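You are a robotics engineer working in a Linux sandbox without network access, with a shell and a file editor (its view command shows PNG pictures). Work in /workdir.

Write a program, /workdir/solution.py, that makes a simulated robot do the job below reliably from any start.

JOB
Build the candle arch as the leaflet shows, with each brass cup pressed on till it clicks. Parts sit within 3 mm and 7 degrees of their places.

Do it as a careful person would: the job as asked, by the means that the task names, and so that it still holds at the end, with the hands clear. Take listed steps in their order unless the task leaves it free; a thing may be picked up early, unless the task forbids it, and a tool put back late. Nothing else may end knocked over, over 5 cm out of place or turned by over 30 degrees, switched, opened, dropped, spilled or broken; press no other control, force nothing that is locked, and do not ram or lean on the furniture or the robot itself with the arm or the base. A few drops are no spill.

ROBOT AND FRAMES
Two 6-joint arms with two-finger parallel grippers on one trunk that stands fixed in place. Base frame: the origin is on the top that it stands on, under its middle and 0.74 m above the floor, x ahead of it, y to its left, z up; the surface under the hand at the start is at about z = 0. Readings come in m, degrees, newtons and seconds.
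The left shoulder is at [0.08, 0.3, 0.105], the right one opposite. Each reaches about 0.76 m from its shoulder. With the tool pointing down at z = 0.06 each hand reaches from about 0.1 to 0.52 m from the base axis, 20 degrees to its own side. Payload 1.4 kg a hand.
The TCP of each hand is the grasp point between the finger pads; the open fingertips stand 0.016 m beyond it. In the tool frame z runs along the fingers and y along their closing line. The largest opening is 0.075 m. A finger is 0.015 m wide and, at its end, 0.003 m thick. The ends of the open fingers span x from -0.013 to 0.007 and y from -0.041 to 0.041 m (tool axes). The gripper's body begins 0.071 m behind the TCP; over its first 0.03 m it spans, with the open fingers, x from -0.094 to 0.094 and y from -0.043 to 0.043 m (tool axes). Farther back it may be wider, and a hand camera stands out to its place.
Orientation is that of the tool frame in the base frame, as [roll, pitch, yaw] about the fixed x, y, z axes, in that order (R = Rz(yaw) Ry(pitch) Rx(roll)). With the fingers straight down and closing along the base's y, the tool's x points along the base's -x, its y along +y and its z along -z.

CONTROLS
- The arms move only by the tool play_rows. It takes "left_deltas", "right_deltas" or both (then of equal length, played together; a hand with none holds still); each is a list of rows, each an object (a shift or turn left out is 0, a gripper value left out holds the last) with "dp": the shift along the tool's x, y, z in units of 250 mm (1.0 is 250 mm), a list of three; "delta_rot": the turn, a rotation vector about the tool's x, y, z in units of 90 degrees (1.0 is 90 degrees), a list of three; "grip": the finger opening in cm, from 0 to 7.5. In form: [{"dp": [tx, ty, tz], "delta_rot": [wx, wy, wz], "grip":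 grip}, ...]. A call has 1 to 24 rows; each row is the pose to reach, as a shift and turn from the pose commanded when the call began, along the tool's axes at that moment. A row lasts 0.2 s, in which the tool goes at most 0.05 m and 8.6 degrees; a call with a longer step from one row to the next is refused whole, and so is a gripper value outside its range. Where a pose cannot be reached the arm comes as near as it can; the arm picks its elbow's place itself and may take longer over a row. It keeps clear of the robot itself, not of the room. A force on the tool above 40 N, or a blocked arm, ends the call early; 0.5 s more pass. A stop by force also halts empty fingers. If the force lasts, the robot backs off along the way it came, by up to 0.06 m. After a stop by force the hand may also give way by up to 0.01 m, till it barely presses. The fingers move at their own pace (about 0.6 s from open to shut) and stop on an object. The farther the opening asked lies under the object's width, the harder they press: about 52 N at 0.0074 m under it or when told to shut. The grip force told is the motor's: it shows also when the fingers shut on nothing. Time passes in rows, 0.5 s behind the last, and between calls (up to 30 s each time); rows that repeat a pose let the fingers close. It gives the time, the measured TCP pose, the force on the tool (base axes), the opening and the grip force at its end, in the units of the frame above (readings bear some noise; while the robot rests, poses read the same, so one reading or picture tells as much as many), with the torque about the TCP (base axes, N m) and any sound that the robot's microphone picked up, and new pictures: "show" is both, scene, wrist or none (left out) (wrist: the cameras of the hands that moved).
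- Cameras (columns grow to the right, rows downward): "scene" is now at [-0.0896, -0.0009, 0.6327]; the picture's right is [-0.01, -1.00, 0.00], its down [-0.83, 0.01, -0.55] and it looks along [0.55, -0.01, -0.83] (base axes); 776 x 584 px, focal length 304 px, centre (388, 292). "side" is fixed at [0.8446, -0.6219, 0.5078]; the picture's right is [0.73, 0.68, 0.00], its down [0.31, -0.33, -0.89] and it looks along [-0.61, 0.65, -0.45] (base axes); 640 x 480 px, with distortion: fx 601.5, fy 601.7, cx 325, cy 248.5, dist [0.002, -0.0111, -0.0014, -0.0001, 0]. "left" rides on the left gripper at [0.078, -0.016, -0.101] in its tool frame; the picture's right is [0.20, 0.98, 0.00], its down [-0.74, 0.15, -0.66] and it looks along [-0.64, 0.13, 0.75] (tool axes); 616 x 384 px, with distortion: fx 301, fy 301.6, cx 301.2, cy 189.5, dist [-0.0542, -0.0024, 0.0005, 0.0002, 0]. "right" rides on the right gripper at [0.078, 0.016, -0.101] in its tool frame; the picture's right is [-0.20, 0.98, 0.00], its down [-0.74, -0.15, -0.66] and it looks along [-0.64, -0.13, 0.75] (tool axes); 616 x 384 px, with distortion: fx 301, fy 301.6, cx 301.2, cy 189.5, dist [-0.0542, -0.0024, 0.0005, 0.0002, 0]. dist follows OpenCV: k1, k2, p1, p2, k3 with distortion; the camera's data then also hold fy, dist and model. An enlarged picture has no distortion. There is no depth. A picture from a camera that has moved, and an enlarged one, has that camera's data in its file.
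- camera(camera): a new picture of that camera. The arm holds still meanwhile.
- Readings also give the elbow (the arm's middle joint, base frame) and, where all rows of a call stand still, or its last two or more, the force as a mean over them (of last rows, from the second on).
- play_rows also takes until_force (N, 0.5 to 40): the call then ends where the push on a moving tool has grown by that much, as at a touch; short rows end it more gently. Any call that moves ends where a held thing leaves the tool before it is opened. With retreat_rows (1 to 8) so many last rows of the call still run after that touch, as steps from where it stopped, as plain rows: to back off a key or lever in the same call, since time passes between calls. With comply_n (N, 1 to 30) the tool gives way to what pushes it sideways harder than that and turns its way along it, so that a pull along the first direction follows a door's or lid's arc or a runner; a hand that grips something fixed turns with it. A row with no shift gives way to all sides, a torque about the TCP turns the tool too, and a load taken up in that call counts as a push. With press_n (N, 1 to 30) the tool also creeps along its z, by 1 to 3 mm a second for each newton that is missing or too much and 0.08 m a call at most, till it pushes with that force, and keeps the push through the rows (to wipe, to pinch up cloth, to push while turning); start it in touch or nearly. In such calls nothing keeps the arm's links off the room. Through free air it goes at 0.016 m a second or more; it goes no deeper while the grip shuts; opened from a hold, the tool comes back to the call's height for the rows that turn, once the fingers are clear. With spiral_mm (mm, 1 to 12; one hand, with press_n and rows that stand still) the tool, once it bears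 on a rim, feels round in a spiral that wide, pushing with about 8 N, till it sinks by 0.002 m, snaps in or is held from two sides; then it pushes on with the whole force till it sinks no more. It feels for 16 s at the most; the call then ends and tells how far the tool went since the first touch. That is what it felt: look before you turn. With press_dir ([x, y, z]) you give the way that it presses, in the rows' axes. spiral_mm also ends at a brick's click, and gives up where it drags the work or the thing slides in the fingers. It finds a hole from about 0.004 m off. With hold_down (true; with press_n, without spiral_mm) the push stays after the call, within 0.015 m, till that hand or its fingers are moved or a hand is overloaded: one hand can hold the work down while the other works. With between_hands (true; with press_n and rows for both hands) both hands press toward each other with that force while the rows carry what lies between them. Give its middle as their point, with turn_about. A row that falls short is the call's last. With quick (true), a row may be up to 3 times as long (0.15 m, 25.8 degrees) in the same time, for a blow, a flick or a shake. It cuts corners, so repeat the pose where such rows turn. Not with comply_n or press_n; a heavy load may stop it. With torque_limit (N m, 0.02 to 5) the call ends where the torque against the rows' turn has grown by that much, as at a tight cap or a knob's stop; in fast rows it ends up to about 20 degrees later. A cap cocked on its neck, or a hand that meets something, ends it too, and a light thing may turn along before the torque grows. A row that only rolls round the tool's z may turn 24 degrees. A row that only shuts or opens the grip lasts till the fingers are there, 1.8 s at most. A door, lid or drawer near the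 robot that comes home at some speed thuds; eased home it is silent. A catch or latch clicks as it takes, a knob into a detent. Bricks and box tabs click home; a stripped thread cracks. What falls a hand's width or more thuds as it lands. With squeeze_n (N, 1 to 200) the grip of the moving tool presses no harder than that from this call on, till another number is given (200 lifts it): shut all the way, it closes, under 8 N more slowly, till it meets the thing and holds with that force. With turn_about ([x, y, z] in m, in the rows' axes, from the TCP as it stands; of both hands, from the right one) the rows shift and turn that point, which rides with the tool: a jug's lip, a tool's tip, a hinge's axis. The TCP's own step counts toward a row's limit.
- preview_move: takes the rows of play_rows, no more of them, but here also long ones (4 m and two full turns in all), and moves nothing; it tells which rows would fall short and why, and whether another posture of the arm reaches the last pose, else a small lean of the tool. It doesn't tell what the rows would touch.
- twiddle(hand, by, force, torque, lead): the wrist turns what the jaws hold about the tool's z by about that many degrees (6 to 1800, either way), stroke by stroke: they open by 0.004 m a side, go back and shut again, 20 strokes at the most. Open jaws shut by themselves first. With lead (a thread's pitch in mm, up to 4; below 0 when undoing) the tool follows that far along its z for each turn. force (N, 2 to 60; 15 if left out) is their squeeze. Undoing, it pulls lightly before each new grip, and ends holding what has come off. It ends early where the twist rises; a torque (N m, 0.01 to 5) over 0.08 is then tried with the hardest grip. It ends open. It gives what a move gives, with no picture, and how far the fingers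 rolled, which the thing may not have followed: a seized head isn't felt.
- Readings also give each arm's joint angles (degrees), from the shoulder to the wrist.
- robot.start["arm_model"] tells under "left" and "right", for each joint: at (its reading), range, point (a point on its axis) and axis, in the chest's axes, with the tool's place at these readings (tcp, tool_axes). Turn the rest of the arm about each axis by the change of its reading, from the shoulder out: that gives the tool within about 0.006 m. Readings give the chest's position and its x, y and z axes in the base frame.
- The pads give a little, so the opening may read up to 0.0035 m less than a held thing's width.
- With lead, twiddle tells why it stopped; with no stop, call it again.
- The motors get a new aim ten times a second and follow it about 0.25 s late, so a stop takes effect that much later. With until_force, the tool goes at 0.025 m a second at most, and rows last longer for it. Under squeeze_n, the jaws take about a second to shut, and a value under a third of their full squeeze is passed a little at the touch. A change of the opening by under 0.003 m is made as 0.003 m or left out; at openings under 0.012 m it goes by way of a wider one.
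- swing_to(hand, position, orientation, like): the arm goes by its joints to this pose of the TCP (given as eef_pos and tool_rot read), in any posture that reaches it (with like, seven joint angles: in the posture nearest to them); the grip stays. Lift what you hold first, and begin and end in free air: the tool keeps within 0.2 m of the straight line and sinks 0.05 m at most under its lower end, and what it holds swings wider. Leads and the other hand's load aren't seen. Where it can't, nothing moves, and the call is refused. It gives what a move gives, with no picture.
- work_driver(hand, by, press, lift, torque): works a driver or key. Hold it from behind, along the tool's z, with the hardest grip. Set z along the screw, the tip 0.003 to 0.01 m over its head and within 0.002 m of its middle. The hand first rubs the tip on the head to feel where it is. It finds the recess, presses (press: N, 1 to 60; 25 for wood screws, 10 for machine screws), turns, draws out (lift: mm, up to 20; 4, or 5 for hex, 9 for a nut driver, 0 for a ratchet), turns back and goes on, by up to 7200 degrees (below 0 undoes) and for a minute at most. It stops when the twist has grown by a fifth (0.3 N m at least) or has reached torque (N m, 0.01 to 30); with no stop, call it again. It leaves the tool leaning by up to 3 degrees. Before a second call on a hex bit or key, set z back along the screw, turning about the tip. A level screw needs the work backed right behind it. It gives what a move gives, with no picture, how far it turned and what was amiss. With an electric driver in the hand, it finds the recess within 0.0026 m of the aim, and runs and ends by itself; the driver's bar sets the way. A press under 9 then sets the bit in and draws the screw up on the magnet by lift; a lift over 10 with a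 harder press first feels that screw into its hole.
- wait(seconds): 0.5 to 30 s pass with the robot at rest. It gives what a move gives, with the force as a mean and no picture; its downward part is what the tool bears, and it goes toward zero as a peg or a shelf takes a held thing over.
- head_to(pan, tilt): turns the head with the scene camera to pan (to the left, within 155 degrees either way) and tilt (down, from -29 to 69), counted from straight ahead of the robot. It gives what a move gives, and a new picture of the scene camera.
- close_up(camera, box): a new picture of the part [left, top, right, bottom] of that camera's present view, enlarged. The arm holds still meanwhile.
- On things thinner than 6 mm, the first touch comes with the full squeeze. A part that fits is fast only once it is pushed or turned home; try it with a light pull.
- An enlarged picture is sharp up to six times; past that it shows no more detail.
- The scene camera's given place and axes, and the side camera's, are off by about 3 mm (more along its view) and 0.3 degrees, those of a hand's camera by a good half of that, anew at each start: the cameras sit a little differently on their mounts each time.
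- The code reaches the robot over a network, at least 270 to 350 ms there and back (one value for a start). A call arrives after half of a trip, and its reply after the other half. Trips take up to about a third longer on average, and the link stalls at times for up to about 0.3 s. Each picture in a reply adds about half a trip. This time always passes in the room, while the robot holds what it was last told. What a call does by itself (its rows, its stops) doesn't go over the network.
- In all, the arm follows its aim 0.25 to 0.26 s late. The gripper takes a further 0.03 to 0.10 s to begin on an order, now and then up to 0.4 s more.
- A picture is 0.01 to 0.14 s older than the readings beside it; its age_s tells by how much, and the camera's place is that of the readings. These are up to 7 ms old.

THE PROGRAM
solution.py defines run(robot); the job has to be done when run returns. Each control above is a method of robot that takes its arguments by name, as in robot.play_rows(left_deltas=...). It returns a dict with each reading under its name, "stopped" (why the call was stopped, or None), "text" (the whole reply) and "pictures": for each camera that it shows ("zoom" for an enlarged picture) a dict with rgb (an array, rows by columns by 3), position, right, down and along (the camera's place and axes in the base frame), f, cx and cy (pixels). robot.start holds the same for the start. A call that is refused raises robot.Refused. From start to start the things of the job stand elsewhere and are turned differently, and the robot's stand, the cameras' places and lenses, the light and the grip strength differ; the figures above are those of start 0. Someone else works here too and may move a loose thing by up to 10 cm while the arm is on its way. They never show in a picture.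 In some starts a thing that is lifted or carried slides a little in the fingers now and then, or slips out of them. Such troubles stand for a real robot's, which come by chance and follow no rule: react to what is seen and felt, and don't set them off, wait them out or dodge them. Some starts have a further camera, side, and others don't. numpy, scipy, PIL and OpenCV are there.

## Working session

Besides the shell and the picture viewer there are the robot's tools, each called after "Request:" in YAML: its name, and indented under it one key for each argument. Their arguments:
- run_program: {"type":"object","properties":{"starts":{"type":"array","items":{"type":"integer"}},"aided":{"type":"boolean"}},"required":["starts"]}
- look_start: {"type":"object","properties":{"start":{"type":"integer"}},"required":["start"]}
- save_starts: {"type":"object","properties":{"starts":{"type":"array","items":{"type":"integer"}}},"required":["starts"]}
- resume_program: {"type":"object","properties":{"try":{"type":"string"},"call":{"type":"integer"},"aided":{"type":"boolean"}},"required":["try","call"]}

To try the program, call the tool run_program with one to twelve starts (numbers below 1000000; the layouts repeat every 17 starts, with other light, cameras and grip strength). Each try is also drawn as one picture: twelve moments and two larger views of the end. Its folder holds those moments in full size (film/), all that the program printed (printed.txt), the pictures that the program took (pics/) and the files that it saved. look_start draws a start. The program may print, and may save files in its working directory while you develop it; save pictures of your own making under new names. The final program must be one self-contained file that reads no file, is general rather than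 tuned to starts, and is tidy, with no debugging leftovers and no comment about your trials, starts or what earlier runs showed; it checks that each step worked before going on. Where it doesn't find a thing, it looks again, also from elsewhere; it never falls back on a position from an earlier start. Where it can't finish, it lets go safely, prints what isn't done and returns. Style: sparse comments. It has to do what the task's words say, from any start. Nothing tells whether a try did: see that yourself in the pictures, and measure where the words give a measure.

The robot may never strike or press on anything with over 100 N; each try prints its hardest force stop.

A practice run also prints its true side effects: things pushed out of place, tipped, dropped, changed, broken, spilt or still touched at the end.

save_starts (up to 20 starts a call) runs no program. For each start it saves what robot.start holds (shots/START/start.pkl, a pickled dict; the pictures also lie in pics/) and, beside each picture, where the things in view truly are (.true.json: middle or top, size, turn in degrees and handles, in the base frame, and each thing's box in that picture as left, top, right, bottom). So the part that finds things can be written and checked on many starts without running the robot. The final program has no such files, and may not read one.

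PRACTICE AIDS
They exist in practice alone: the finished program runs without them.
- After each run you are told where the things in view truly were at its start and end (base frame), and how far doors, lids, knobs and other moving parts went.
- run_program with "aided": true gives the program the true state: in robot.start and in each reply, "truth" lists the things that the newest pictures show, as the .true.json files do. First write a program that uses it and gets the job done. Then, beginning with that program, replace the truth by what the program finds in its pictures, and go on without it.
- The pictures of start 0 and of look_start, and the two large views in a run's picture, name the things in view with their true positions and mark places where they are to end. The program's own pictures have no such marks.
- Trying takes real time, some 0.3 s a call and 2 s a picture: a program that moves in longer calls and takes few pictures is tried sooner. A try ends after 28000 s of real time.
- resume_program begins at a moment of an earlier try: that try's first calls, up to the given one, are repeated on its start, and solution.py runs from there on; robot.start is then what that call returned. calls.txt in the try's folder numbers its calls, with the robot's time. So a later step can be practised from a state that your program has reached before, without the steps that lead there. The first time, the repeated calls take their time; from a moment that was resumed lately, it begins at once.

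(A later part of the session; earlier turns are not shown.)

```bash
cd /workdir && ls -la . dev dev/src && cat dev/src/10_base.py
```

```text
.:
total 36
drwxr-xr-x  7 agent agent 4096 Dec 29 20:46 .
drwxr-xr-x 22 root  root  4096 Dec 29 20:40 ..
drwxr-xr-x  4 agent agent 4096 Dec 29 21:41 dev
drwxr-xr-x  2 agent agent 4096 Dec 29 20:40 pics
drwxr-xr-x 25 agent agent 4096 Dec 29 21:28 runs
drwxr-xr-x 19 agent agent 4096 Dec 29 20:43 shots
-rw-r--r--  1 agent agent 2856 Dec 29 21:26 solution.py
drwxr-xr-x  3 agent agent 4096 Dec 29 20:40 start0

dev:
total 14312
drwxr-xr-x 4 agent agent    4096 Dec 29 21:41 .
drwxr-xr-x 7 agent agent    4096 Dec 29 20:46 ..
drwxr-xr-x 2 agent agent    4096 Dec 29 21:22 __pycache__
-rw-r--r-- 1 agent agent   25121 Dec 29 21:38 arch.py
-rw-r--r-- 1 agent agent    1644 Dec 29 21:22 arm0.py
-rw-r--r-- 1 agent agent     261 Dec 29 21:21 build.py
-rw-r--r-- 1 agent agent    1235 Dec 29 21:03 cal.pkl
-rw-r--r-- 1 agent agent    2834 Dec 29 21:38 cal1.py
-rw-r--r-- 1 agent agent  143616 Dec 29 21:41 cal2.pkl
-rw-r--r-- 1 agent agent    1109 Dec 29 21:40 cal2.py
-rw-r--r-- 1 agent agent    1683 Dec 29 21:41 cal3.py
-rw-r--r-- 1 agent agent    1780 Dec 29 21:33 col1.py
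-rw-r--r-- 1 agent agent    3111 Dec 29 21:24 collect1.py
-rw-r--r-- 1 agent agent    5163 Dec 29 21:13 core.py
-rw-r--r-- 1 agent agent    2634 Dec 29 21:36 data.py
-rw-r--r-- 1 agent agent    2708 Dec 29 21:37 fingers.py
-rw-r--r-- 1 agent agent    1112 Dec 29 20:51 footgeo.py
-rw-r--r-- 1 agent agent     998 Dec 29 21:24 fric.py
-rw-r--r-- 1 agent agent   79937 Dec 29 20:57 kerr.pkl
-rw-r--r-- 1 agent agent    1089 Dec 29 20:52 kerr.py
-rw-r--r-- 1 agent agent    1774 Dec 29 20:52 kfit.py
-rw-r--r-- 1 agent agent     785 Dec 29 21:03 kfit2.py
-rw-r--r-- 1 agent agent    1485 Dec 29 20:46 kin.py
-rw-r--r-- 1 agent agent     703 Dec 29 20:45 layouts.py
-rw-r--r-- 1 agent agent 1939229 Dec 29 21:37 m.png
-rw-r--r-- 1 agent agent 3171036 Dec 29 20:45 m0.png
-rw-r--r-- 1 agent agent 1707182 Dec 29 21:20 m1.png
-rw-r--r-- 1 agent agent  904125 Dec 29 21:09 m2.png
-rw-r--r-- 1 agent agent 2127356 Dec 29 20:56 m4.png
-rw-r--r-- 1 agent agent 2254469 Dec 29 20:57 m5.png
-rw-r--r-- 1 agent agent 2160468 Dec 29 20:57 m8.png
-rw-r--r-- 1 agent agent     458 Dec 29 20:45 mont.py
-rw-r--r-- 1 agent agent     738 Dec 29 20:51 mv.py
-rw-r--r-- 1 agent agent    1177 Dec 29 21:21 rec.py
drwxr-xr-x 2 agent agent    4096 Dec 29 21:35 src
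-rw-r--r-- 1 agent agent    1732 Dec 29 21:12 t1.py
-rw-r--r-- 1 agent agent    4435 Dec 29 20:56 vis0.py

dev/src:
total 44
drwxr-xr-x 2 agent agent 4096 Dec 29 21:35 .
drwxr-xr-x 4 agent agent 4096 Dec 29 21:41 ..
-rw-r--r-- 1 agent agent 4397 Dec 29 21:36 10_base.py
-rw-r--r-- 1 agent agent 6374 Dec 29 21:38 20_things.py
-rw-r--r-- 1 agent agent 8490 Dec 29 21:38 30_view.py
-rw-r--r-- 1 agent agent 5854 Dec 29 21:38 40_fit.py
"""Builds the candle arch. Lengths are in mm, angles in radians, poses are 4x4 matrices."""
import cv2
import numpy as np
from scipy.optimize import least_squares
from scipy.spatial.transform import Rotation

DEG = np.pi / 180
X, Y, Z = range(3)


class Trouble(Exception):
    """A step that did not work out."""


# ---------------------------------------------------------------- poses

def turn(axis, angle):
    angle = np.asarray(angle, float)
    pose = np.tile(np.eye(4), angle.shape + (1, 1))
    i, j = (axis + 1) % 3, (axis + 2) % 3
    pose[..., i, i] = pose[..., j, j] = np.cos(angle)
    pose[..., j, i] = np.sin(angle)
    pose[..., i, j] = -np.sin(angle)
    return pose


def shift(x=0, y=0, z=0):
    place = np.stack(np.broadcast_arrays(x, y, z), -1)
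    pose = np.tile(np.eye(4), place.shape[:-1] + (1, 1))
    pose[..., :3, 3] = place
    return pose


def frame(axes, place):
    pose = shift(*place)
    u, _, v = np.linalg.svd(axes)
    pose[:3, :3] = u @ v
    return pose


def inverse(pose):
    return np.linalg.inv(pose)


def carry(pose, points):
    return np.asarray(points) @ np.swapaxes(pose[..., :3, :3], -1, -2) + pose[..., None, :3, 3]


def point(pose, x=0, y=0, z=0):
    return pose[..., :3, :] @ np.array([x, y, z, 1.])


def nudged(pose, step):
    """The pose shifted by step[:3] and turned by step[3:] about its own origin, in outer axes."""
    pose = pose.copy()
    pose[:3, :3] = cv2.Rodrigues(np.array(step[3:], float))[0] @ pose[:3, :3]
    pose[:3, 3] += step[:3]
    return pose


def offset(a, b):
    """The step that nudges pose a to pose b."""
    spin = Rotation.from_matrix(b[..., :3, :3] @ np.swapaxes(a[..., :3, :3], -1, -2)).as_rotvec()
    return np.concatenate([b[..., :3, 3] - a[..., :3, 3], spin], -1)


def norm(v):
    return np.linalg.norm(v, axis=-1)


def unit(v):
    return v / (norm(v)[..., None] + 1e-12)


def grid(*axes):
    return [a.ravel() for a in np.meshgrid(*axes, indexing='ij')]


def heading(pose, axis=X):
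    return np.arctan2(pose[..., 1, axis], pose[..., 0, axis])


def lean(pose):
    return np.arccos(np.clip(pose[..., 2, 2], -1, 1))


# ---------------------------------------------------------------- kinematics

SIDE = {'left': 1, 'right': -1}
JOINT_AXES = (Z, Y, Y, Y, Z, X)
LINKS = ((20, 0, 104.9), (0, 0, 264), (245, 0, 60), (74, 0, 0), (0, 0, 0))
FLANGE = shift(166.3, 0, -44) @ turn(Y, 90 * DEG)
LIMITS = np.array([[-145, -85, -68, -87, -87, -117], [145, 115, 83, 87, 87, 117]]) * DEG
DOWN = turn(Y, np.pi)


def arm_base(side):
    return np.array([60., 300 * side, 0])


def chain(side, q):
    """Frames of the six joints and of the tool."""
    frames, pose = [], np.eye(4)
    for j, link in enumerate((arm_base(side),) + LINKS):
        pose = pose @ shift(*link) @ turn(JOINT_AXES[j], q[..., j])
        frames.append(pose)
    return frames + [pose @ FLANGE]


def forward(side, q):
    return chain(side, np.asarray(q))[-1]


def solve(side, tool):
    """Joint angles for tool poses; nan where the wrist is out of reach."""
    wrist = tool @ inverse(FLANGE)
    x, y, z = np.moveaxis(wrist[..., :3, 3] - arm_base(side), -1, 0)
    yaw = np.arctan2(y, x)
    w = turn(Z, -yaw) @ wrist
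    pitch = np.arctan2(-w[..., 2, 0], w[..., 0, 0])
    out = np.hypot(x, y) - LINKS[0][0] - LINKS[3][0] * np.cos(pitch)
    up = z - LINKS[0][2] + LINKS[3][0] * np.sin(pitch)
    upper, fore, span = LINKS[1][2], np.hypot(LINKS[2][0], LINKS[2][2]), np.hypot(out, up)
    with np.errstate(invalid='ignore'):
        shoulder = np.arctan2(out, up) - np.arccos((upper ** 2 + span ** 2 - fore ** 2) / (2 * upper * span))
        elbow = np.arccos((span ** 2 - upper ** 2 - fore ** 2) / (2 * upper * fore))
    elbow = elbow - np.arctan2(LINKS[2][0], LINKS[2][2])
    return np.stack([yaw, shoulder, elbow, pitch - shoulder - elbow, np.arcsin(np.clip(w[..., 1, 0], -1, 1)),
                     np.arctan2(-w[..., 1, 2], w[..., 1, 1])], -1)


def jacobian(side, q, at):
    frames = chain(side, q)
    axes = np.array([f[:3, a] for f, a in zip(frames, JOINT_AXES)])
    return np.hstack([np.cross(axes, [at - f[:3, 3] for f in frames[:6]]), axes]).T


def camera_mount(side):
    right = unit(np.array([.2 * side, .98, 0]))
    along = np.array([-.64, .13 * side, .75])
    along = unit(along - right * (along @ right))
    return frame(np.c_[right, np.cross(along, right), along], (78, -16 * side, -101))
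```

```bash
cd /workdir && cat dev/src/20_things.py dev/src/30_view.py
```

```text
# ---------------------------------------------------------------- things

class Unknown:
    """Small errors to be estimated, with their expected sizes."""

    def __init__(self, *sigma):
        self.sigma = np.array(sigma, float)
        self.value = np.zeros(len(sigma))


def wobble(side, up, tip, spin):
    return Unknown(side, side, up, tip * DEG, tip * DEG, spin * DEG)


def turned(*profile, x=0, y=0):
    a = np.arange(24) * 15 * DEG
    return np.vstack([np.c_[x + r * np.cos(a), y + r * np.sin(a), np.full(24, z)] for r, z in profile])


def block(x, y, length, width, *heights):
    u, v, z = grid(np.linspace(-.5, .5, 2 + int(length // 40)), np.linspace(-.5, .5, 2 + int(width // 40)), heights)
    return np.c_[x + u * length, y + v * width, z]


def plate(outline):
    return np.array([(x, y, z) for x, z in outline for y in (-6, 6)], float)


class Shape:
    """Convex pieces, each with a colour. Flat pieces are those that hide nothing."""

    def __init__(self, name, colour, pieces, flat=()):
        self.name, self.colour, self.flat = name, colour, len(flat)
        self.pieces = list(flat) + list(pieces)
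        self.points = np.vstack([p for _, p in self.pieces])
        self.height = self.points[:, 2].max()


def column_shape(name, n):
    return Shape(name, 'red', [('beech', turned((4.5, 0), (6, 3), (6, 16))),
                               ('red', turned((11, 16), (11, 20.5), (7.8, 22.5))),
                               ('red', turned((7.8, 22.5), (11, 29), (11, n - 19), (7.8, n - 13))),
                               ('red', turned((7.8, n - 13), (11, n - 11), (11, n - 7))),
                               ('beech', turned((4.5, n - 7), (4.5, n - 2), (3.2, n)))])


def star_pieces():
    a = np.arange(12) * 36 * DEG
    r = np.where(np.arange(12) % 2, 12, 24)
    rim = np.c_[r * np.sin(a), 38 + r * np.cos(a)]
    return [TAB, plate([(-3.8, 16), (3.8, 16), (-3.8, 28), (3.8, 28)])] + \
        [plate([(0, 38), *rim[k:k + 3]]) for k in range(1, 10, 2)]


def heart_pieces():
    a = np.arange(16) * 22.5 * DEG
    lobe = [(0, 18), (8, 18), *np.c_[10.5 + 10.5 * np.cos(a), 41.5 + 10.5 * np.sin(a)]]
    return [TAB, plate([(-8, 16), (8, 16), (-8, 20), (8, 20)]), plate(lobe), plate(lobe) * (-1, 1, 1)]


TAB = np.vstack([block(0, 0, 13, 9, 0), block(0, 0, 16, 12, 3, 16)])
SHORT, MEDIUM, TALL = (column_shape(f'{name} column', n) for name, n in (('short', 54), ('medium', 78), ('tall', 104)))
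STAR = Shape('star', 'yellow', [('yellow', p) for p in star_pieces()])
HEART = Shape('heart', 'white', [('white', p) for p in heart_pieces()])
CUP = Shape('cup', 'brass', [('brass', turned((r, z0), (r, z1))) for r, z0, z1 in ((10, 0, 9), (20, 9, 10.5), (13, 10.5, 27))])
CANDLE = Shape('candle', 'white', [('white', turned((8.5, 0), (10, 3), (10, 76), (7, 81), (2, 84)))])
COLUMNS, PLATES = (SHORT, MEDIUM, TALL), (STAR, HEART)

FOOT_TOP, TRAY_TOP = 28, 8
HOLES = [(x, 17) for x in (-120, -60, 0, 60, 120)]
SLOTS = [(x, -27) for x in (-90, 0, 90)]
FOOT = Shape('foot', 'green', [], flat=[('green', block(0, 0, 310, 90, 3, FOOT_TOP))]
             + [('hole', turned((6.2, FOOT_TOP), x=x, y=y)) for x, y in HOLES]
             + [('hole', block(x, y, 16.6, 12.6, FOOT_TOP)) for x, y in SLOTS])

COLUMN_HOLDERS = [(0, 0), (-85, 0), (85, 0), (-45, 68), (45, 68)]
PLATE_HOLDERS = [(-80, -68), (0, -68), (80, -68)]
CANDLE_HOLDERS = [(x, 70) for x in (-96, -48, 0, 48, 96)]
CUP_PEGS = [(-42, -5), (42, -5), (-82, -72), (0, -72), (82, -72)]
SLAB = [('slate', block(0, 0, 240, 210, 0, TRAY_TOP))]
WOOD_TRAY = Shape('wood tray', 'slate', [
    piece for x, y in COLUMN_HOLDERS for piece in (('slate', block(x, y, 24, 24, 8, 20)), ('hole', turned((7, 20), x=x, y=y)))] + [
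    piece for x, y in PLATE_HOLDERS for piece in (('slate', block(x, y, 28, 24, 8, 20)), ('hole', block(x, y, 18, 14, 20)))], SLAB)
CANDLE_TRAY = Shape('candle tray', 'slate', [
    piece for x, y in CANDLE_HOLDERS for piece in (('slate', block(x, y, 32, 32, 8, 26)), ('hole', turned((11, 26), x=x, y=y)))] + [
    ('beech', turned((4, 8), (4, 14), (3, 15), x=x, y=y)) for x, y in CUP_PEGS], SLAB)


FINGER_CUTS = [[(x, y, z) for x in (back, 8.1) for y in (inner, outer)] for z, inner, outer, back in (
    (13.6, -.45, 1.75, -3.9), (1.6, -.25, 3.9, -15.8), (-13.9, .55, 6.7, -29.5), (-48, 3.4, 21, -63), (-57, 3.2, 24, -69))]
FINGERS = [Shape('finger', 'robot', [('robot', np.vstack(FINGER_CUTS[a:b]) * (1, side, 1)) for a, b in ((0, 2), (1, 3), (2, 5))])
           for side in (1, -1)]


class Body:
    """A pose, given in the frame of its parent, with an error that may be estimated."""

    def __init__(self, base, error=None, parent=None):
        self.put(base, error, parent)

    def put(self, base, error=None, parent=None):
        self.base, self.error, self.parent = base, error or wobble(0, 0, 0, 0), parent

    @property
    def local(self):
        return nudged(self.base, self.error.value)

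    @property
    def pose(self):
        return self.parent.pose @ self.local if self.parent else self.local

    @property
    def unknowns(self):
        return [self.error] + (self.parent.unknowns if self.parent else [])


class Thing(Body):
    """A shape at a pose. Its lowest `sunk` mm are hidden in a seat."""

    def __init__(self, shape, base, error=None, parent=None, sunk=0):
        super().__init__(base, error, parent)
        self.shape, self.sunk = shape, sunk

    @property
    def middle(self):
        return point(self.pose, z=self.shape.height / 2)


class Posture(Body):
    """The tool of an arm at one reading."""

    def __init__(self, side, read, zero, gap):
        super().__init__(None, wobble(.7, .7, .15, .15))
        self.side, self.read, self.zero, self.gap = side, read, zero, gap
        self.known_for = None

    @property
    def local(self):
        if not np.array_equal(self.known_for, self.zero.value):
            self.known_for = self.zero.value.copy()
            self.base = forward(self.side, self.read + self.zero.value)
        return super().local

    @property
    def unknowns(self):
        return [self.error, self.zero]

    def hand(self):
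        return [Thing(finger, shift(y=side * self.gap / 2), parent=self) for finger, side in zip(FINGERS, (1, -1))] \
            + [Thing(Shape('palm', 'robot', [('robot', block(-42, 0, 102, max(88, self.gap + 54), -60, -110))]), np.eye(4), parent=self)]
# ---------------------------------------------------------------- pictures

def ramp(value, zero, one):
    return np.clip((value - zero) / (one - zero), 0, 1)


def sample(image, uv):
    flat = uv.reshape(-1, 2).astype(np.float32)
    rows = np.resize(flat, (len(flat) // 4096 + 1, min(4096, max(1, len(flat))), 2))
    values = cv2.remap(image, rows, None, cv2.INTER_LINEAR, borderMode=cv2.BORDER_REPLICATE)
    return values.reshape((-1,) + image.shape[2:])[:len(flat)].reshape(uv.shape[:-1] + image.shape[2:])


def colour_maps(rgb):
    """How much each pixel looks like each material, judged against the wood of the table."""
    r, g, b = np.log(cv2.GaussianBlur(rgb.astype(np.float32), (0, 0), .8) + 8).transpose(2, 0, 1)
    warm, gold = r - g, g - b
    wood = (abs(warm - .3) < .14) & (abs(gold - .38) < .17) & (r > 4.4)
    if wood.mean() > .04:
        warm, gold = warm + .29 - np.median(warm[wood]), gold + .37 - np.median(gold[wood])
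        r = r + 5.2 - np.median(r[wood])
    red, brass, pale = ramp(warm - gold, .1, .5), ramp(gold, .55, .9), ramp(warm + gold, .55, .33)
    maps = {'red': red, 'brass': brass, 'yellow': ramp(gold, .5, .8), 'hole': g / -.6, 'robot': r / -.6,
            'green': ramp(warm, .2, -.12), 'slate': ramp(warm + gold, .5, .15) * ramp(r, 5.3, 5.05),
            'white': pale * ramp(r, 4.6, 4.9) * ramp(warm, -.12, -.04),
            'beech': ramp(warm + gold, .15, .35) * (1 - red) * (1 - brass), 'wood': (1 - pale) * (1 - red) * (1 - brass)}
    return {colour: image.astype(np.float16) for colour, image in maps.items()}


class View(Body):
    """A picture without distortion. `cover` holds the robot's own parts in it."""

    def __init__(self, picture, base, error, parent=None, cover=()):
        super().__init__(base, error, parent)
        self.cover = list(cover)
        self.f, self.centre = picture['f'], np.array([picture['cx'], picture['cy']])
        self.rgb = picture['rgb']
        if 'dist' in picture:
            lens = np.array([[self.f, 0, self.centre[0]], [0, picture['fy'], self.centre[1]], [0, 0, 1]])
            ideal = lens.copy()
            ideal[1, 1] = self.f
            self.rgb = cv2.undistort(self.rgb, lens, np.array(picture['dist']), None, ideal)
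        self.size = np.array(self.rgb.shape[1::-1])
        self.light = cv2.GaussianBlur((self.rgb.astype(np.float32) / 255) ** 2.2, (0, 0), .7)
        self.maps = colour_maps(self.rgb)

    def pixels(self, local):
        return local[..., :2] / np.maximum(local[..., 2:], 1) * self.f + self.centre

    def project(self, points):
        return self.pixels(carry(inverse(self.pose), points))

    def looks(self, colour, uv):
        u, v = np.moveaxis(np.clip(uv + .5, 0, self.size - 1).astype(int), -1, 0)
        return self.maps[colour][v, u].astype(np.float32)

    def contrast(self, colour, uv, across):
        return np.clip(self.looks(colour, uv - across) - self.looks(colour, uv + across), 0, 1)

    def shows(self, uv, margin=2):
        return ((uv >= margin) & (uv <= self.size - 1 - margin)).all(-1)

    def ground(self, uv, z=0):
        pose = self.pose
        rays = np.c_[(uv - self.centre) / self.f, np.ones(len(uv))] @ pose[:3, :3].T
        return pose[:3, 3] + rays * ((z - pose[2, 3]) / np.minimum(rays[:, 2:], -1e-3))


class Drawing:
    """The things as a view should show them, painted piece by piece from far to near."""

    def __init__(self, view, things):
        eye, back = view.pose[:3, 3], inverse(view.pose)
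        self.view, self.pieces = view, []
        for thing in list(things) + view.cover:
            pose = thing.pose
            to_camera, to_world = back @ pose, shift(*-eye) @ pose
            for k, (colour, points) in enumerate(thing.shape.pieces):
                if thing.sunk:
                    if points[:, 2].max() <= thing.sunk:
                        continue
                    points = np.maximum(points, (-np.inf, -np.inf, thing.sunk))
                x, y, z = to_world[:3, :3] @ points.mean(0) + to_world[:3, 3]
                far = np.hypot(x, y) + .2 * abs(z)
                if k < thing.shape.flat:
                    far = 1e5 - 100 * points[:, 2].max() - k
                local = points @ to_camera[:3, :3].T + to_camera[:3, 3]
                ahead = local[:, 2] > 8
                uv = view.pixels(local[ahead]).astype(np.float32)
                if len(uv) > 2 and (uv.max(0) > 0).all() and (uv.min(0) < view.size).all():
                    hull = cv2.convexHull(uv, returnPoints=False).ravel()
                    self.pieces.append((-far if colour != 'robot' else 0, thing, colour, points[ahead][hull], uv[hull]))
        self.pieces.sort(key=lambda piece: piece[0])
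        self.index = np.full(view.size[::-1], -1, np.int16)
        for k, piece in enumerate(self.pieces):
            cv2.fillConvexPoly(self.index, (piece[4] * 16).astype(np.int32), k, shift=4)

    def mask(self, test):
        return np.array([test(piece[1], piece[2]) for piece in self.pieces] + [False])[self.index]

    def edges(self, things):
        """Visible points on the outlines of the things, where the colour changes."""
        view, found = self.view, {}
        colours = np.array([piece[2] for piece in self.pieces] + [''])
        for k, (_, thing, colour, points, uv) in enumerate(self.pieces):
            if thing not in things:
                continue
            run = np.roll(uv, -1, 0) - uv
            way = np.r_[0, np.cumsum(np.minimum(norm(run), 600))]
            count = int(np.clip(way[-1] / 3, 8, 160 if colour in ('green', 'slate') else 50))
            side, share = np.divmod(np.interp((np.arange(count) + .5) * way[-1] / count, way, np.arange(len(way))), 1)
            side = side.astype(int)
            at = points[side] + share[:, None] * (np.roll(points, -1, 0) - points)[side]
            normal, seen = unit(run[side, ::-1] * (1, -1)), view.project(carry(thing.pose, at))
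            u, v = np.clip(seen + .5 + normal * np.array([-1.5, 2.5])[:, None, None], 0, view.size - 1).astype(int).T
            inner, outer = self.index[v, u].T
            keep = view.shows(seen, 5) & (colours[inner] == colour) & (colours[outer] != colour) & (outer < k)
            found.setdefault((thing, colour), []).append(np.c_[at, normal][keep])
        found = {key: np.vstack(rows) for key, rows in found.items()}
        return [Outline(view, *key, rows[:, :3], rows[:, 3:]) for key, rows in found.items() if len(rows)]


class Outline:
    """Edge points of one colour on one thing in one view."""

    def __init__(self, view, thing, colour, points, normal):
        self.view, self.thing, self.colour, self.normal = view, thing, colour, normal
        eye, pose = view.pose, thing.pose
        world = carry(pose, points)
        local = carry(inverse(eye), world)
        self.uv, self.scale = view.pixels(local), view.f / local[:, 2]
        flow = (eye[:3, :2].T - (local[:, :2] / local[:, 2:])[..., None] * eye[:3, 2]) * self.scale[:, None, None]
        self.flows = {thing: np.concatenate([flow, np.cross((world - pose[:3, 3])[:, None], flow)], -1),
                      view: -np.concatenate([flow, np.cross((world - eye[:3, 3])[:, None], flow)], -1)}

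    def match(self, reach):
        """How many pixels out the real edge lies, and how sure that is."""
        view, normal = self.view, self.normal[:, None]
        reach = np.maximum(2.5, reach * self.scale)[:, None]
        steps = np.arange(-np.ceil(reach.max()) - 2, np.ceil(reach.max()) + 2.1, .5)
        line = self.uv[:, None] + normal * steps[:, None]
        profile = sum(sample(view.light, line + k * normal[..., ::-1] * (1, -1)) for k in (-1, 0, 1)) / 3
        slope = norm(profile[:, 3:] - profile[:, :-3]) / (norm(profile).mean(1, keepdims=True) + .01)
        steps, line = steps[1:-2] + .25, line[:, 1:-2] + normal / 4
        right = view.contrast(self.colour, line, 2.2 * normal) + .3 * (self.colour == 'beech')
        peak = (slope >= np.roll(slope, 1, 1)) & (slope > np.roll(slope, -1, 1)) & (abs(steps) <= reach)
        score = peak * ramp(slope, .04, .14) * ramp(right, .12, .45)
        rows, best = np.arange(len(line)), (score * np.sqrt(slope) * np.exp(-(steps / reach) ** 2)).argmax(1)
        best = np.clip(best, 1, len(steps) - 2)
        before, top, after = (slope[rows, best + k] for k in (-1, 0, 1))
        miss = steps[best] + np.clip((before - after) / np.minimum(before - 2 * top + after, -1e-6) / 4, -.5, .5)
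        return miss, score[rows, best]
```

```bash
cd /workdir && cat dev/src/40_fit.py dev/arm0.py solution.py dev/rec.py dev/data.py dev/build.py
```

```text
# ---------------------------------------------------------------- fitting

RANDOM = np.random.default_rng(0)


def climb(score, seeds, spread, rounds=5, count=400, shrink=.6):
    """Random search around the best seeds so far. Gives the best point and its score."""
    spread, values = np.array(spread, float), score(seeds)
    for _ in range(rounds):
        best = np.argsort(-values)[:8]
        tries = seeds[RANDOM.choice(best, count)] + RANDOM.normal(size=(count, len(spread))) * spread
        seeds, values = np.vstack([seeds[best], tries]), np.r_[values[best], score(tries)]
        spread *= shrink
    return seeds[values.argmax()], values.max()


class Fit:
    """Adjusts unknowns until the outlines of the things lie on the edges in the views."""

    def __init__(self, views, things, unknowns, others=()):
        self.views, self.things = views, things
        self.scene = [thing for thing in dict.fromkeys([*things, *others]) if thing.shape.colour != 'robot']
        self.free = [(u, k) for u in dict.fromkeys(unknowns) for k in np.flatnonzero(u.sigma)]
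        self.support, self.spread = {}, None

    def value(self):
        return np.array([u.value[k] / u.sigma[k] for u, k in self.free])

    def step(self, change):
        for (u, k), amount in zip(self.free, change):
            u.value[k] += amount * u.sigma[k]

    def basis(self, body):
        pose, unknowns, basis = body.pose, body.unknowns, np.zeros((6, len(self.free)))
        for column, (u, k) in enumerate(self.free):
            if u in unknowns:
                u.value[k] += .01 * u.sigma[k]
                basis[:, column] = offset(pose, body.pose) / .01
                u.value[k] -= .01 * u.sigma[k]
        return basis

    def outlines(self):
        """Each outline, with the pixels that its points move for each unknown."""
        outlines = [o for view in self.views for o in Drawing(view, self.scene).edges(self.things)]
        bases = {body: self.basis(body) for body in {body for o in outlines for body in o.flows}}
        return [(o, sum(flow @ bases[body] for body, flow in o.flows.items())) for o in outlines]

    def search(self, *widths):
        """Coarse search, with edges taken as that many mm wide in turn."""
        spread = 1.
        for width in widths:
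            outlines = self.outlines()
            thin, value = 1 + sum(len(o.uv) for o, _ in outlines) // 700, self.value()

            def score(changes):
                total = -.002 * ((value + changes) ** 2).sum(1)
                for o, flow in outlines:
                    uv = o.uv[::thin] + np.einsum('nik,ck->cni', flow[::thin], changes, optimize=True)
                    across = (o.normal * np.maximum(2, width * o.scale)[:, None])[::thin]
                    total += o.view.contrast(o.colour, uv, across).sum(1) * thin / points
                return total
            points = sum(len(o.uv) for o, _ in outlines)
            seeds = np.vstack([0 * value, RANDOM.normal(size=(900, len(value))) * spread])
            self.step(climb(score, seeds, [spread / 2.5] * len(value), 3, 300)[0])
            spread /= 3
        return self

    def refine(self, *reaches):
        """Least squares, looking for each edge within that many mm in turn."""
        for reach in reaches:
            outlines = self.outlines()
            self.support = {}
            if not outlines:
                break
            slope = np.vstack([np.einsum('ni,nik->nk', o.normal, flow) for o, flow in outlines])
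            miss, sure = np.hstack([o.match(reach) for o, _ in outlines])
            scale = np.hstack([o.scale for o, _ in outlines])
            noise, slack = np.hypot(1, .45 * scale), np.hypot(.9, .4 * reach * scale)
            value, change = self.value(), np.zeros(len(self.free))
            for _ in range(6):
                weight = sure / (1 + ((miss - slope @ change) / slack) ** 2) ** 2
                pull = slope.T * (weight / noise ** 2)
                self.spread = np.linalg.inv(pull @ slope + np.eye(len(value)))
                change = self.spread @ (pull @ miss - value)
            self.step(change)
            close = sure * (abs(miss - slope @ change) < np.hypot(1.3, .6 * scale))
            for (o, _), hits in zip(outlines, np.split(close, np.cumsum([len(o.uv) for o, _ in outlines]))):
                self.support[o.view, o.thing, o.colour] = hits
        return self

    def share(self, thing=None, view=None, colour=None):
        """The share of the expected edge points that was found."""
        hits = [h for key, h in self.support.items() if all(a is None or a == b for a, b in zip((view, thing, colour), key))]
        return sum(map(np.sum, hits)) / (sum(map(len, hits)) + 4)

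    def doubt(self, body):
        basis = self.basis(body)
        return basis @ self.spread @ basis.T


def flat_pose(where):
    return shift(where[..., 0], where[..., 1]) @ turn(Z, where[..., 2])


def ring(length, width, z, x=0):
    points = block(x, 0, length, width, z)
    return points[(abs(points[:, 0] - x) > length / 2 - 1) | (abs(points[:, 1]) > width / 2 - 1)]


def locate(view, template, apart=(), turns=180):
    """The best place on the table for a template of (colour, weight, points), away from the given poses."""
    back = inverse(view.pose)

    def score(where):
        to_camera, total = back @ flat_pose(where), 0
        for colour, weight, points in template:
            uv = view.pixels(carry(to_camera, points))
            total = total + weight * np.where(view.shows(uv), view.looks(colour, uv), .5).mean(1)
        return total - sum(norm(where[:, :2] - pose[:2, 3]) < 140 for pose in apart)
    seeds = np.column_stack(grid(np.arange(140, 660, 20), np.arange(-760, 761, 20), np.arange(0, turns, 12) * DEG))
    where, value = climb(score, seeds, (9, 9, 5 * DEG))
    return flat_pose(where), value
from arch import *
SLACK=np.array([.04,.13,.1,.24,.26,.27])*DEG
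class Arm:
    def __init__(s,robot,hand):
        s.robot,s.hand,s.side=robot,hand,SIDE[hand];s.zero=np.zeros(6);s.slack=np.zeros(6);s.reading=robot.start;s.goal=s.q
    @property
    def q(s):
        r=s.reading
        return solve(s.side,frame(Rotation.from_euler('xyz',r[s.hand+'_tool_rot'],degrees=True).as_matrix(),np.array(r[s.hand+'_eef_pos'])*1000))+s.zero
    def rows(s,goals,opening=None):
        back=inverse(forward(s.side,s.goal-s.zero+s.slack));rows=[]
        for g in goals:
            s.slack=np.clip(s.slack+10*(g-s.goal),-SLACK,SLACK);s.goal=g
            d=offset(np.eye(4),back@forward(s.side,g-s.zero+s.slack))
            rows.append({'dp':(d[:3]/250).tolist(),'delta_rot':(d[3:]/(90*DEG)).tolist()})
            if opening is not None: rows[-1]['grip']=opening/10
        return rows
    def play(s,goals,opening=None,show=None,**kw):
        for k in range(0,len(goals),24):
            if show and k+24>=len(goals): kw['show']=show
            s.reading=s.robot.play_rows(**{s.hand+'_deltas':s.rows(goals[k:k+24],opening)},**kw)
            if s.reading['stopped']: print('STOP',s.reading['stopped']);break
        return s.reading
    def path(s,*stops):
        out=[];a=s.goal=s.q
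        for b in stops:
            fine=np.linspace(a,b,200);P=forward(s.side,fine);d=offset(P[:-1],P[1:])
            cost=np.r_[0,np.cumsum(np.maximum(norm(d[:,:3])/44,norm(d[:,3:])/(7.2*DEG)))]
            n=max(1,int(np.ceil(cost[-1])))
            out+=[a+(b-a)*np.interp(cost[-1]*k/n,cost,np.linspace(0,1,200)) for k in range(1,n+1)];a=b
        return out
import sys
sys.path.insert(0,'/workdir/dev')
from arm0 import *
from rec import Rec
def views(side,target,wants):
    az,tilt,roll,dist=grid(np.arange(-100,101,10)*DEG,np.arange(-20,46,5)*DEG,np.arange(-40,41,8)*DEG,np.arange(200,420,20))
    b=target-arm_base(side);a0=np.arctan2(b[1],b[0])
    M=camera_mount(side);ray=unit(np.array([0,-.3,1]))
    tool=shift(*target)@turn(Z,a0+az)@turn(Y,-tilt)@turn(X,roll)@DOWN@shift(*(-(point(M)+dist[:,None]*(M[:3,:3]@ray))).T)
    q=solve(side,tool);P=carry(tool,[[0,40,16],[0,-40,16],[-94,43,-71],[-94,-43,-71],[78,0,-90]])
    ok=((q>LIMITS[0]+5*DEG)&(q<LIMITS[1]-5*DEG)).all(1)&(P[...,2].min(1)>145)&(P[...,0].max(1)<480)&(P[...,0].min(1)>110)
    out=[]
    for w in wants:
        c=((az/DEG-w[0])/20)**2+((tilt/DEG-w[1])/12)**2+((roll/DEG-w[2])/12)**2+((dist-240)/40)**2
        out.append(q[np.where(ok,c,1e9).argmin()])
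    return out
def run(robot):
    robot=Rec(robot);arms=[Arm(robot,h) for h in SIDE]
    def both(paths):
        n=max(map(len,paths));paths=[p+[p[-1]]*(n-len(p)) for p in paths]
        for k in range(0,n,24):
            r=robot.play_rows(**{a.hand+'_deltas':a.rows(p[k:k+24]) for a,p in zip(arms,paths)})
            if r['stopped']: print('STOP',r['stopped'])
        for a in arms: a.reading=r
    high=lambda yaw:np.array([yaw,-10*DEG,0,75*DEG,0,0])
    park=lambda side:np.array([side*135,15,-30,80,0,0])*DEG
    both([a.path(high(a.q[0]),park(a.side)) for a in arms])
    robot.tag='scene';r=robot.head_to(pan=0,tilt=57);p=r['pictures']['scene']
    cam=frame(np.c_[p['right'],p['down'],p['along']],p['position']*1000)
    for y in (400,0,-400):
        c=point(inverse(cam),270,y,20);u=c[:2]/c[2]*p['f']+[p['cx'],p['cy']];w=p['f']*.38;h=w*.7526
        u=np.clip(u,[w,h],[776-w,584-h])
        robot.tag='tile';robot.close_up(camera='scene',box=[int(u[0]-w),int(u[1]-h),int(u[0]+w),int(u[1]+h)])
    T=robot.start['truth']+r['truth']
    get=lambda n:np.mean([t['centre'] for t in T if t['name']==n],0)*1000
    foot=get('candle arch foot');trays=[get('tall column'),np.array([340,max(t['centre'][1] for t in T if t['name']=='arch candle')*1000-96,0])]
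    for a,tray in zip(arms,trays):
        tray[2]=20
        Q=views(a.side,tray,[(70*a.side,5,0),(0,0,0),(-70*a.side,5,0)])+views(a.side,foot,[(-70*a.side,5,-20),(0,30,0),(20,0,25),(75*a.side,5,0)])
        for k,q in enumerate(Q):
            robot.tag=f'{a.hand} view {k}'
            a.play(a.path(*([high(q[0])] if k==0 else []),q),show='wrist')
            if k==1:
                robot.tag=f'{a.hand} open';robot.close_up(camera=a.hand,box=[120,110,490,340])
            if k==4:
                for g in (0,36):
                    robot.tag=f'{a.hand} gap {g}';a.play([a.goal],opening=g);robot.close_up(camera=a.hand,box=[120,110,490,340])
        robot.tag=''
        a.play(a.path(high(a.q[0]),park(a.side)))
import pickle,cv2,numpy as np,time
def pack(r):
    r=dict(r);P={}
    for k,p in r.get('pictures',{}).items():
        p=dict(p);p['rgb']=cv2.imencode('.png',p['rgb'],[cv2.IMWRITE_PNG_COMPRESSION,1])[1];P[k]=p
    r['pictures']=P;return r
def unpack(r):
    r=dict(r);r['pictures']={k:dict(p,rgb=cv2.imdecode(p['rgb'],1)) for k,p in r['pictures'].items()};return r
class Rec:
    def __init__(s,robot):
        s._r=robot;s.start=robot.start;s.Refused=robot.Refused;s.f=open('log.pkl','wb');s.tag='';s.n=0
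        s.put('start',{},robot.start)
    def put(s,n,kw,r): pickle.dump((n,kw,pack(r) if isinstance(r,dict) else r,s.tag),s.f);s.f.flush()
    def __getattr__(s,n):
        def call(**kw):
            s.n+=1
            try: r=getattr(s._r,n)(**kw)
            except s.Refused as e:
                s.put(n,kw,str(e));raise
            s.put(n,kw,r);return r
        return call
def load(path,raw=False):
    L=[];f=open(path if path.endswith('.pkl') else path+'/log.pkl','rb')
    while True:
        try: n,kw,r,t=pickle.load(f)
        except (EOFError,pickle.UnpicklingError): return L
        L.append((n,kw,unpack(r) if isinstance(r,dict) and not raw else r,t))
import sys,glob;sys.path.insert(0,'/workdir/dev')
import numpy as np,cv2,json
import arch as A
from arch import *
from rec import load
from mv import montage
np.set_printoptions(precision=2,suppress=True,linewidth=190)
NAMES={'candle arch foot':FOOT,'short column':SHORT,'medium column':MEDIUM,'tall column':TALL,'wooden heart':HEART,'wooden star':STAR,'arch candle':CANDLE,'brass candle cup':CUP}
def given(p): return frame(np.c_[p['right'],p['down'],p['along']],np.array(p['position'])*1000)
def truths(L):
    T={}
    for n,k,r,t in L:
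        if isinstance(r,dict):
            for x in r.get('truth',[]): T[x['name'],tuple(x['centre'])]=x
    return list(T.values())
def true_things(L):
    out=[]
    for t in truths(L):
        if t['name'] not in NAMES or t['tilt']>3: continue
        s=NAMES[t['name']];c=np.array(t['centre'])*1000
        out.append(Thing(s,shift(c[0],c[1],round(t['foot_top_z'][0]*1000))@turn(Z,t['yaw']*DEG),sunk={TALL:12,HEART:12,STAR:12,CANDLE:18}.get(s,0)))
    tall=[t for t in out if t.shape is TALL][0];cs=[t for t in out if t.shape is CANDLE]
    out.append(Thing(WOOD_TRAY,shift(0,0,-8)@tall.pose))
    c=max(cs,key=lambda t:t.pose[1,3]);out.append(Thing(CANDLE_TRAY,c.pose@shift(96,-70,-8)))
    return out
def overlay(view,things,scale=1):
    d=Drawing(view,things);im=view.rgb[...,::-1].copy()
    if scale!=1: im=cv2.resize(im,None,fx=scale,fy=scale,interpolation=cv2.INTER_CUBIC)
    key={};lab=np.array([key.setdefault((id(p[1]),p[2]),len(key)) for p in d.pieces]+[-1])
    idx=np.full(im.shape[:2],-1,np.int16)
    for k,p in enumerate(d.pieces): cv2.fillConvexPoly(idx,(((p[4]+.5)*scale-.5)*16).astype(np.int32),k,shift=4)
    lab=lab[idx];e=(lab!=np.roll(lab,-1,0))|(lab!=np.roll(lab,-1,1));im[e]=(255,255,0);return im
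def read_q(r,h): return solve(SIDE[h],frame(Rotation.from_euler('xyz',r[h+'_tool_rot'],degrees=True).as_matrix(),np.array(r[h+'_eef_pos'])*1000))
class Cal:
    def __init__(s):
        s.zero={h:Unknown(*np.array([1,1,1,3,2,5])*DEG) for h in SIDE};s.mount={h:wobble(1.8,1.8,.2,.2) for h in SIDE};s.scene=wobble(3.5,5,.35,.35)
def all_views(L,cal):
    V=[];last=L[0][2]
    for n,k,r,t in L[1:]:
        if not isinstance(r,dict): continue
        if 'left_eef_pos' in r: last=r
        for c,p in r['pictures'].items():
            c=k.get('camera',c)
            if c=='scene': v=View(p,given(p),cal.scene)
            else:
                po=Posture(SIDE[c],read_q(last,c),cal.zero[c],last[c+'_finger_gap']*1000)
                v=View(p,inverse(forward(SIDE[c],po.read))@given(p),cal.mount[c],po,po.hand())
            v.tag,v.cam=t,c;V.append(v)
    return V
import glob,sys
src='\n\n'.join(open(f).read().rstrip('\n')+'\n' for f in sorted(glob.glob('/workdir/dev/src/*.py')))
open('/workdir/dev/arch.py','w').write(src)
if 'final' in sys.argv: open('/workdir/solution.py','w').write(src)
print(src.count('\n'),'lines')
```

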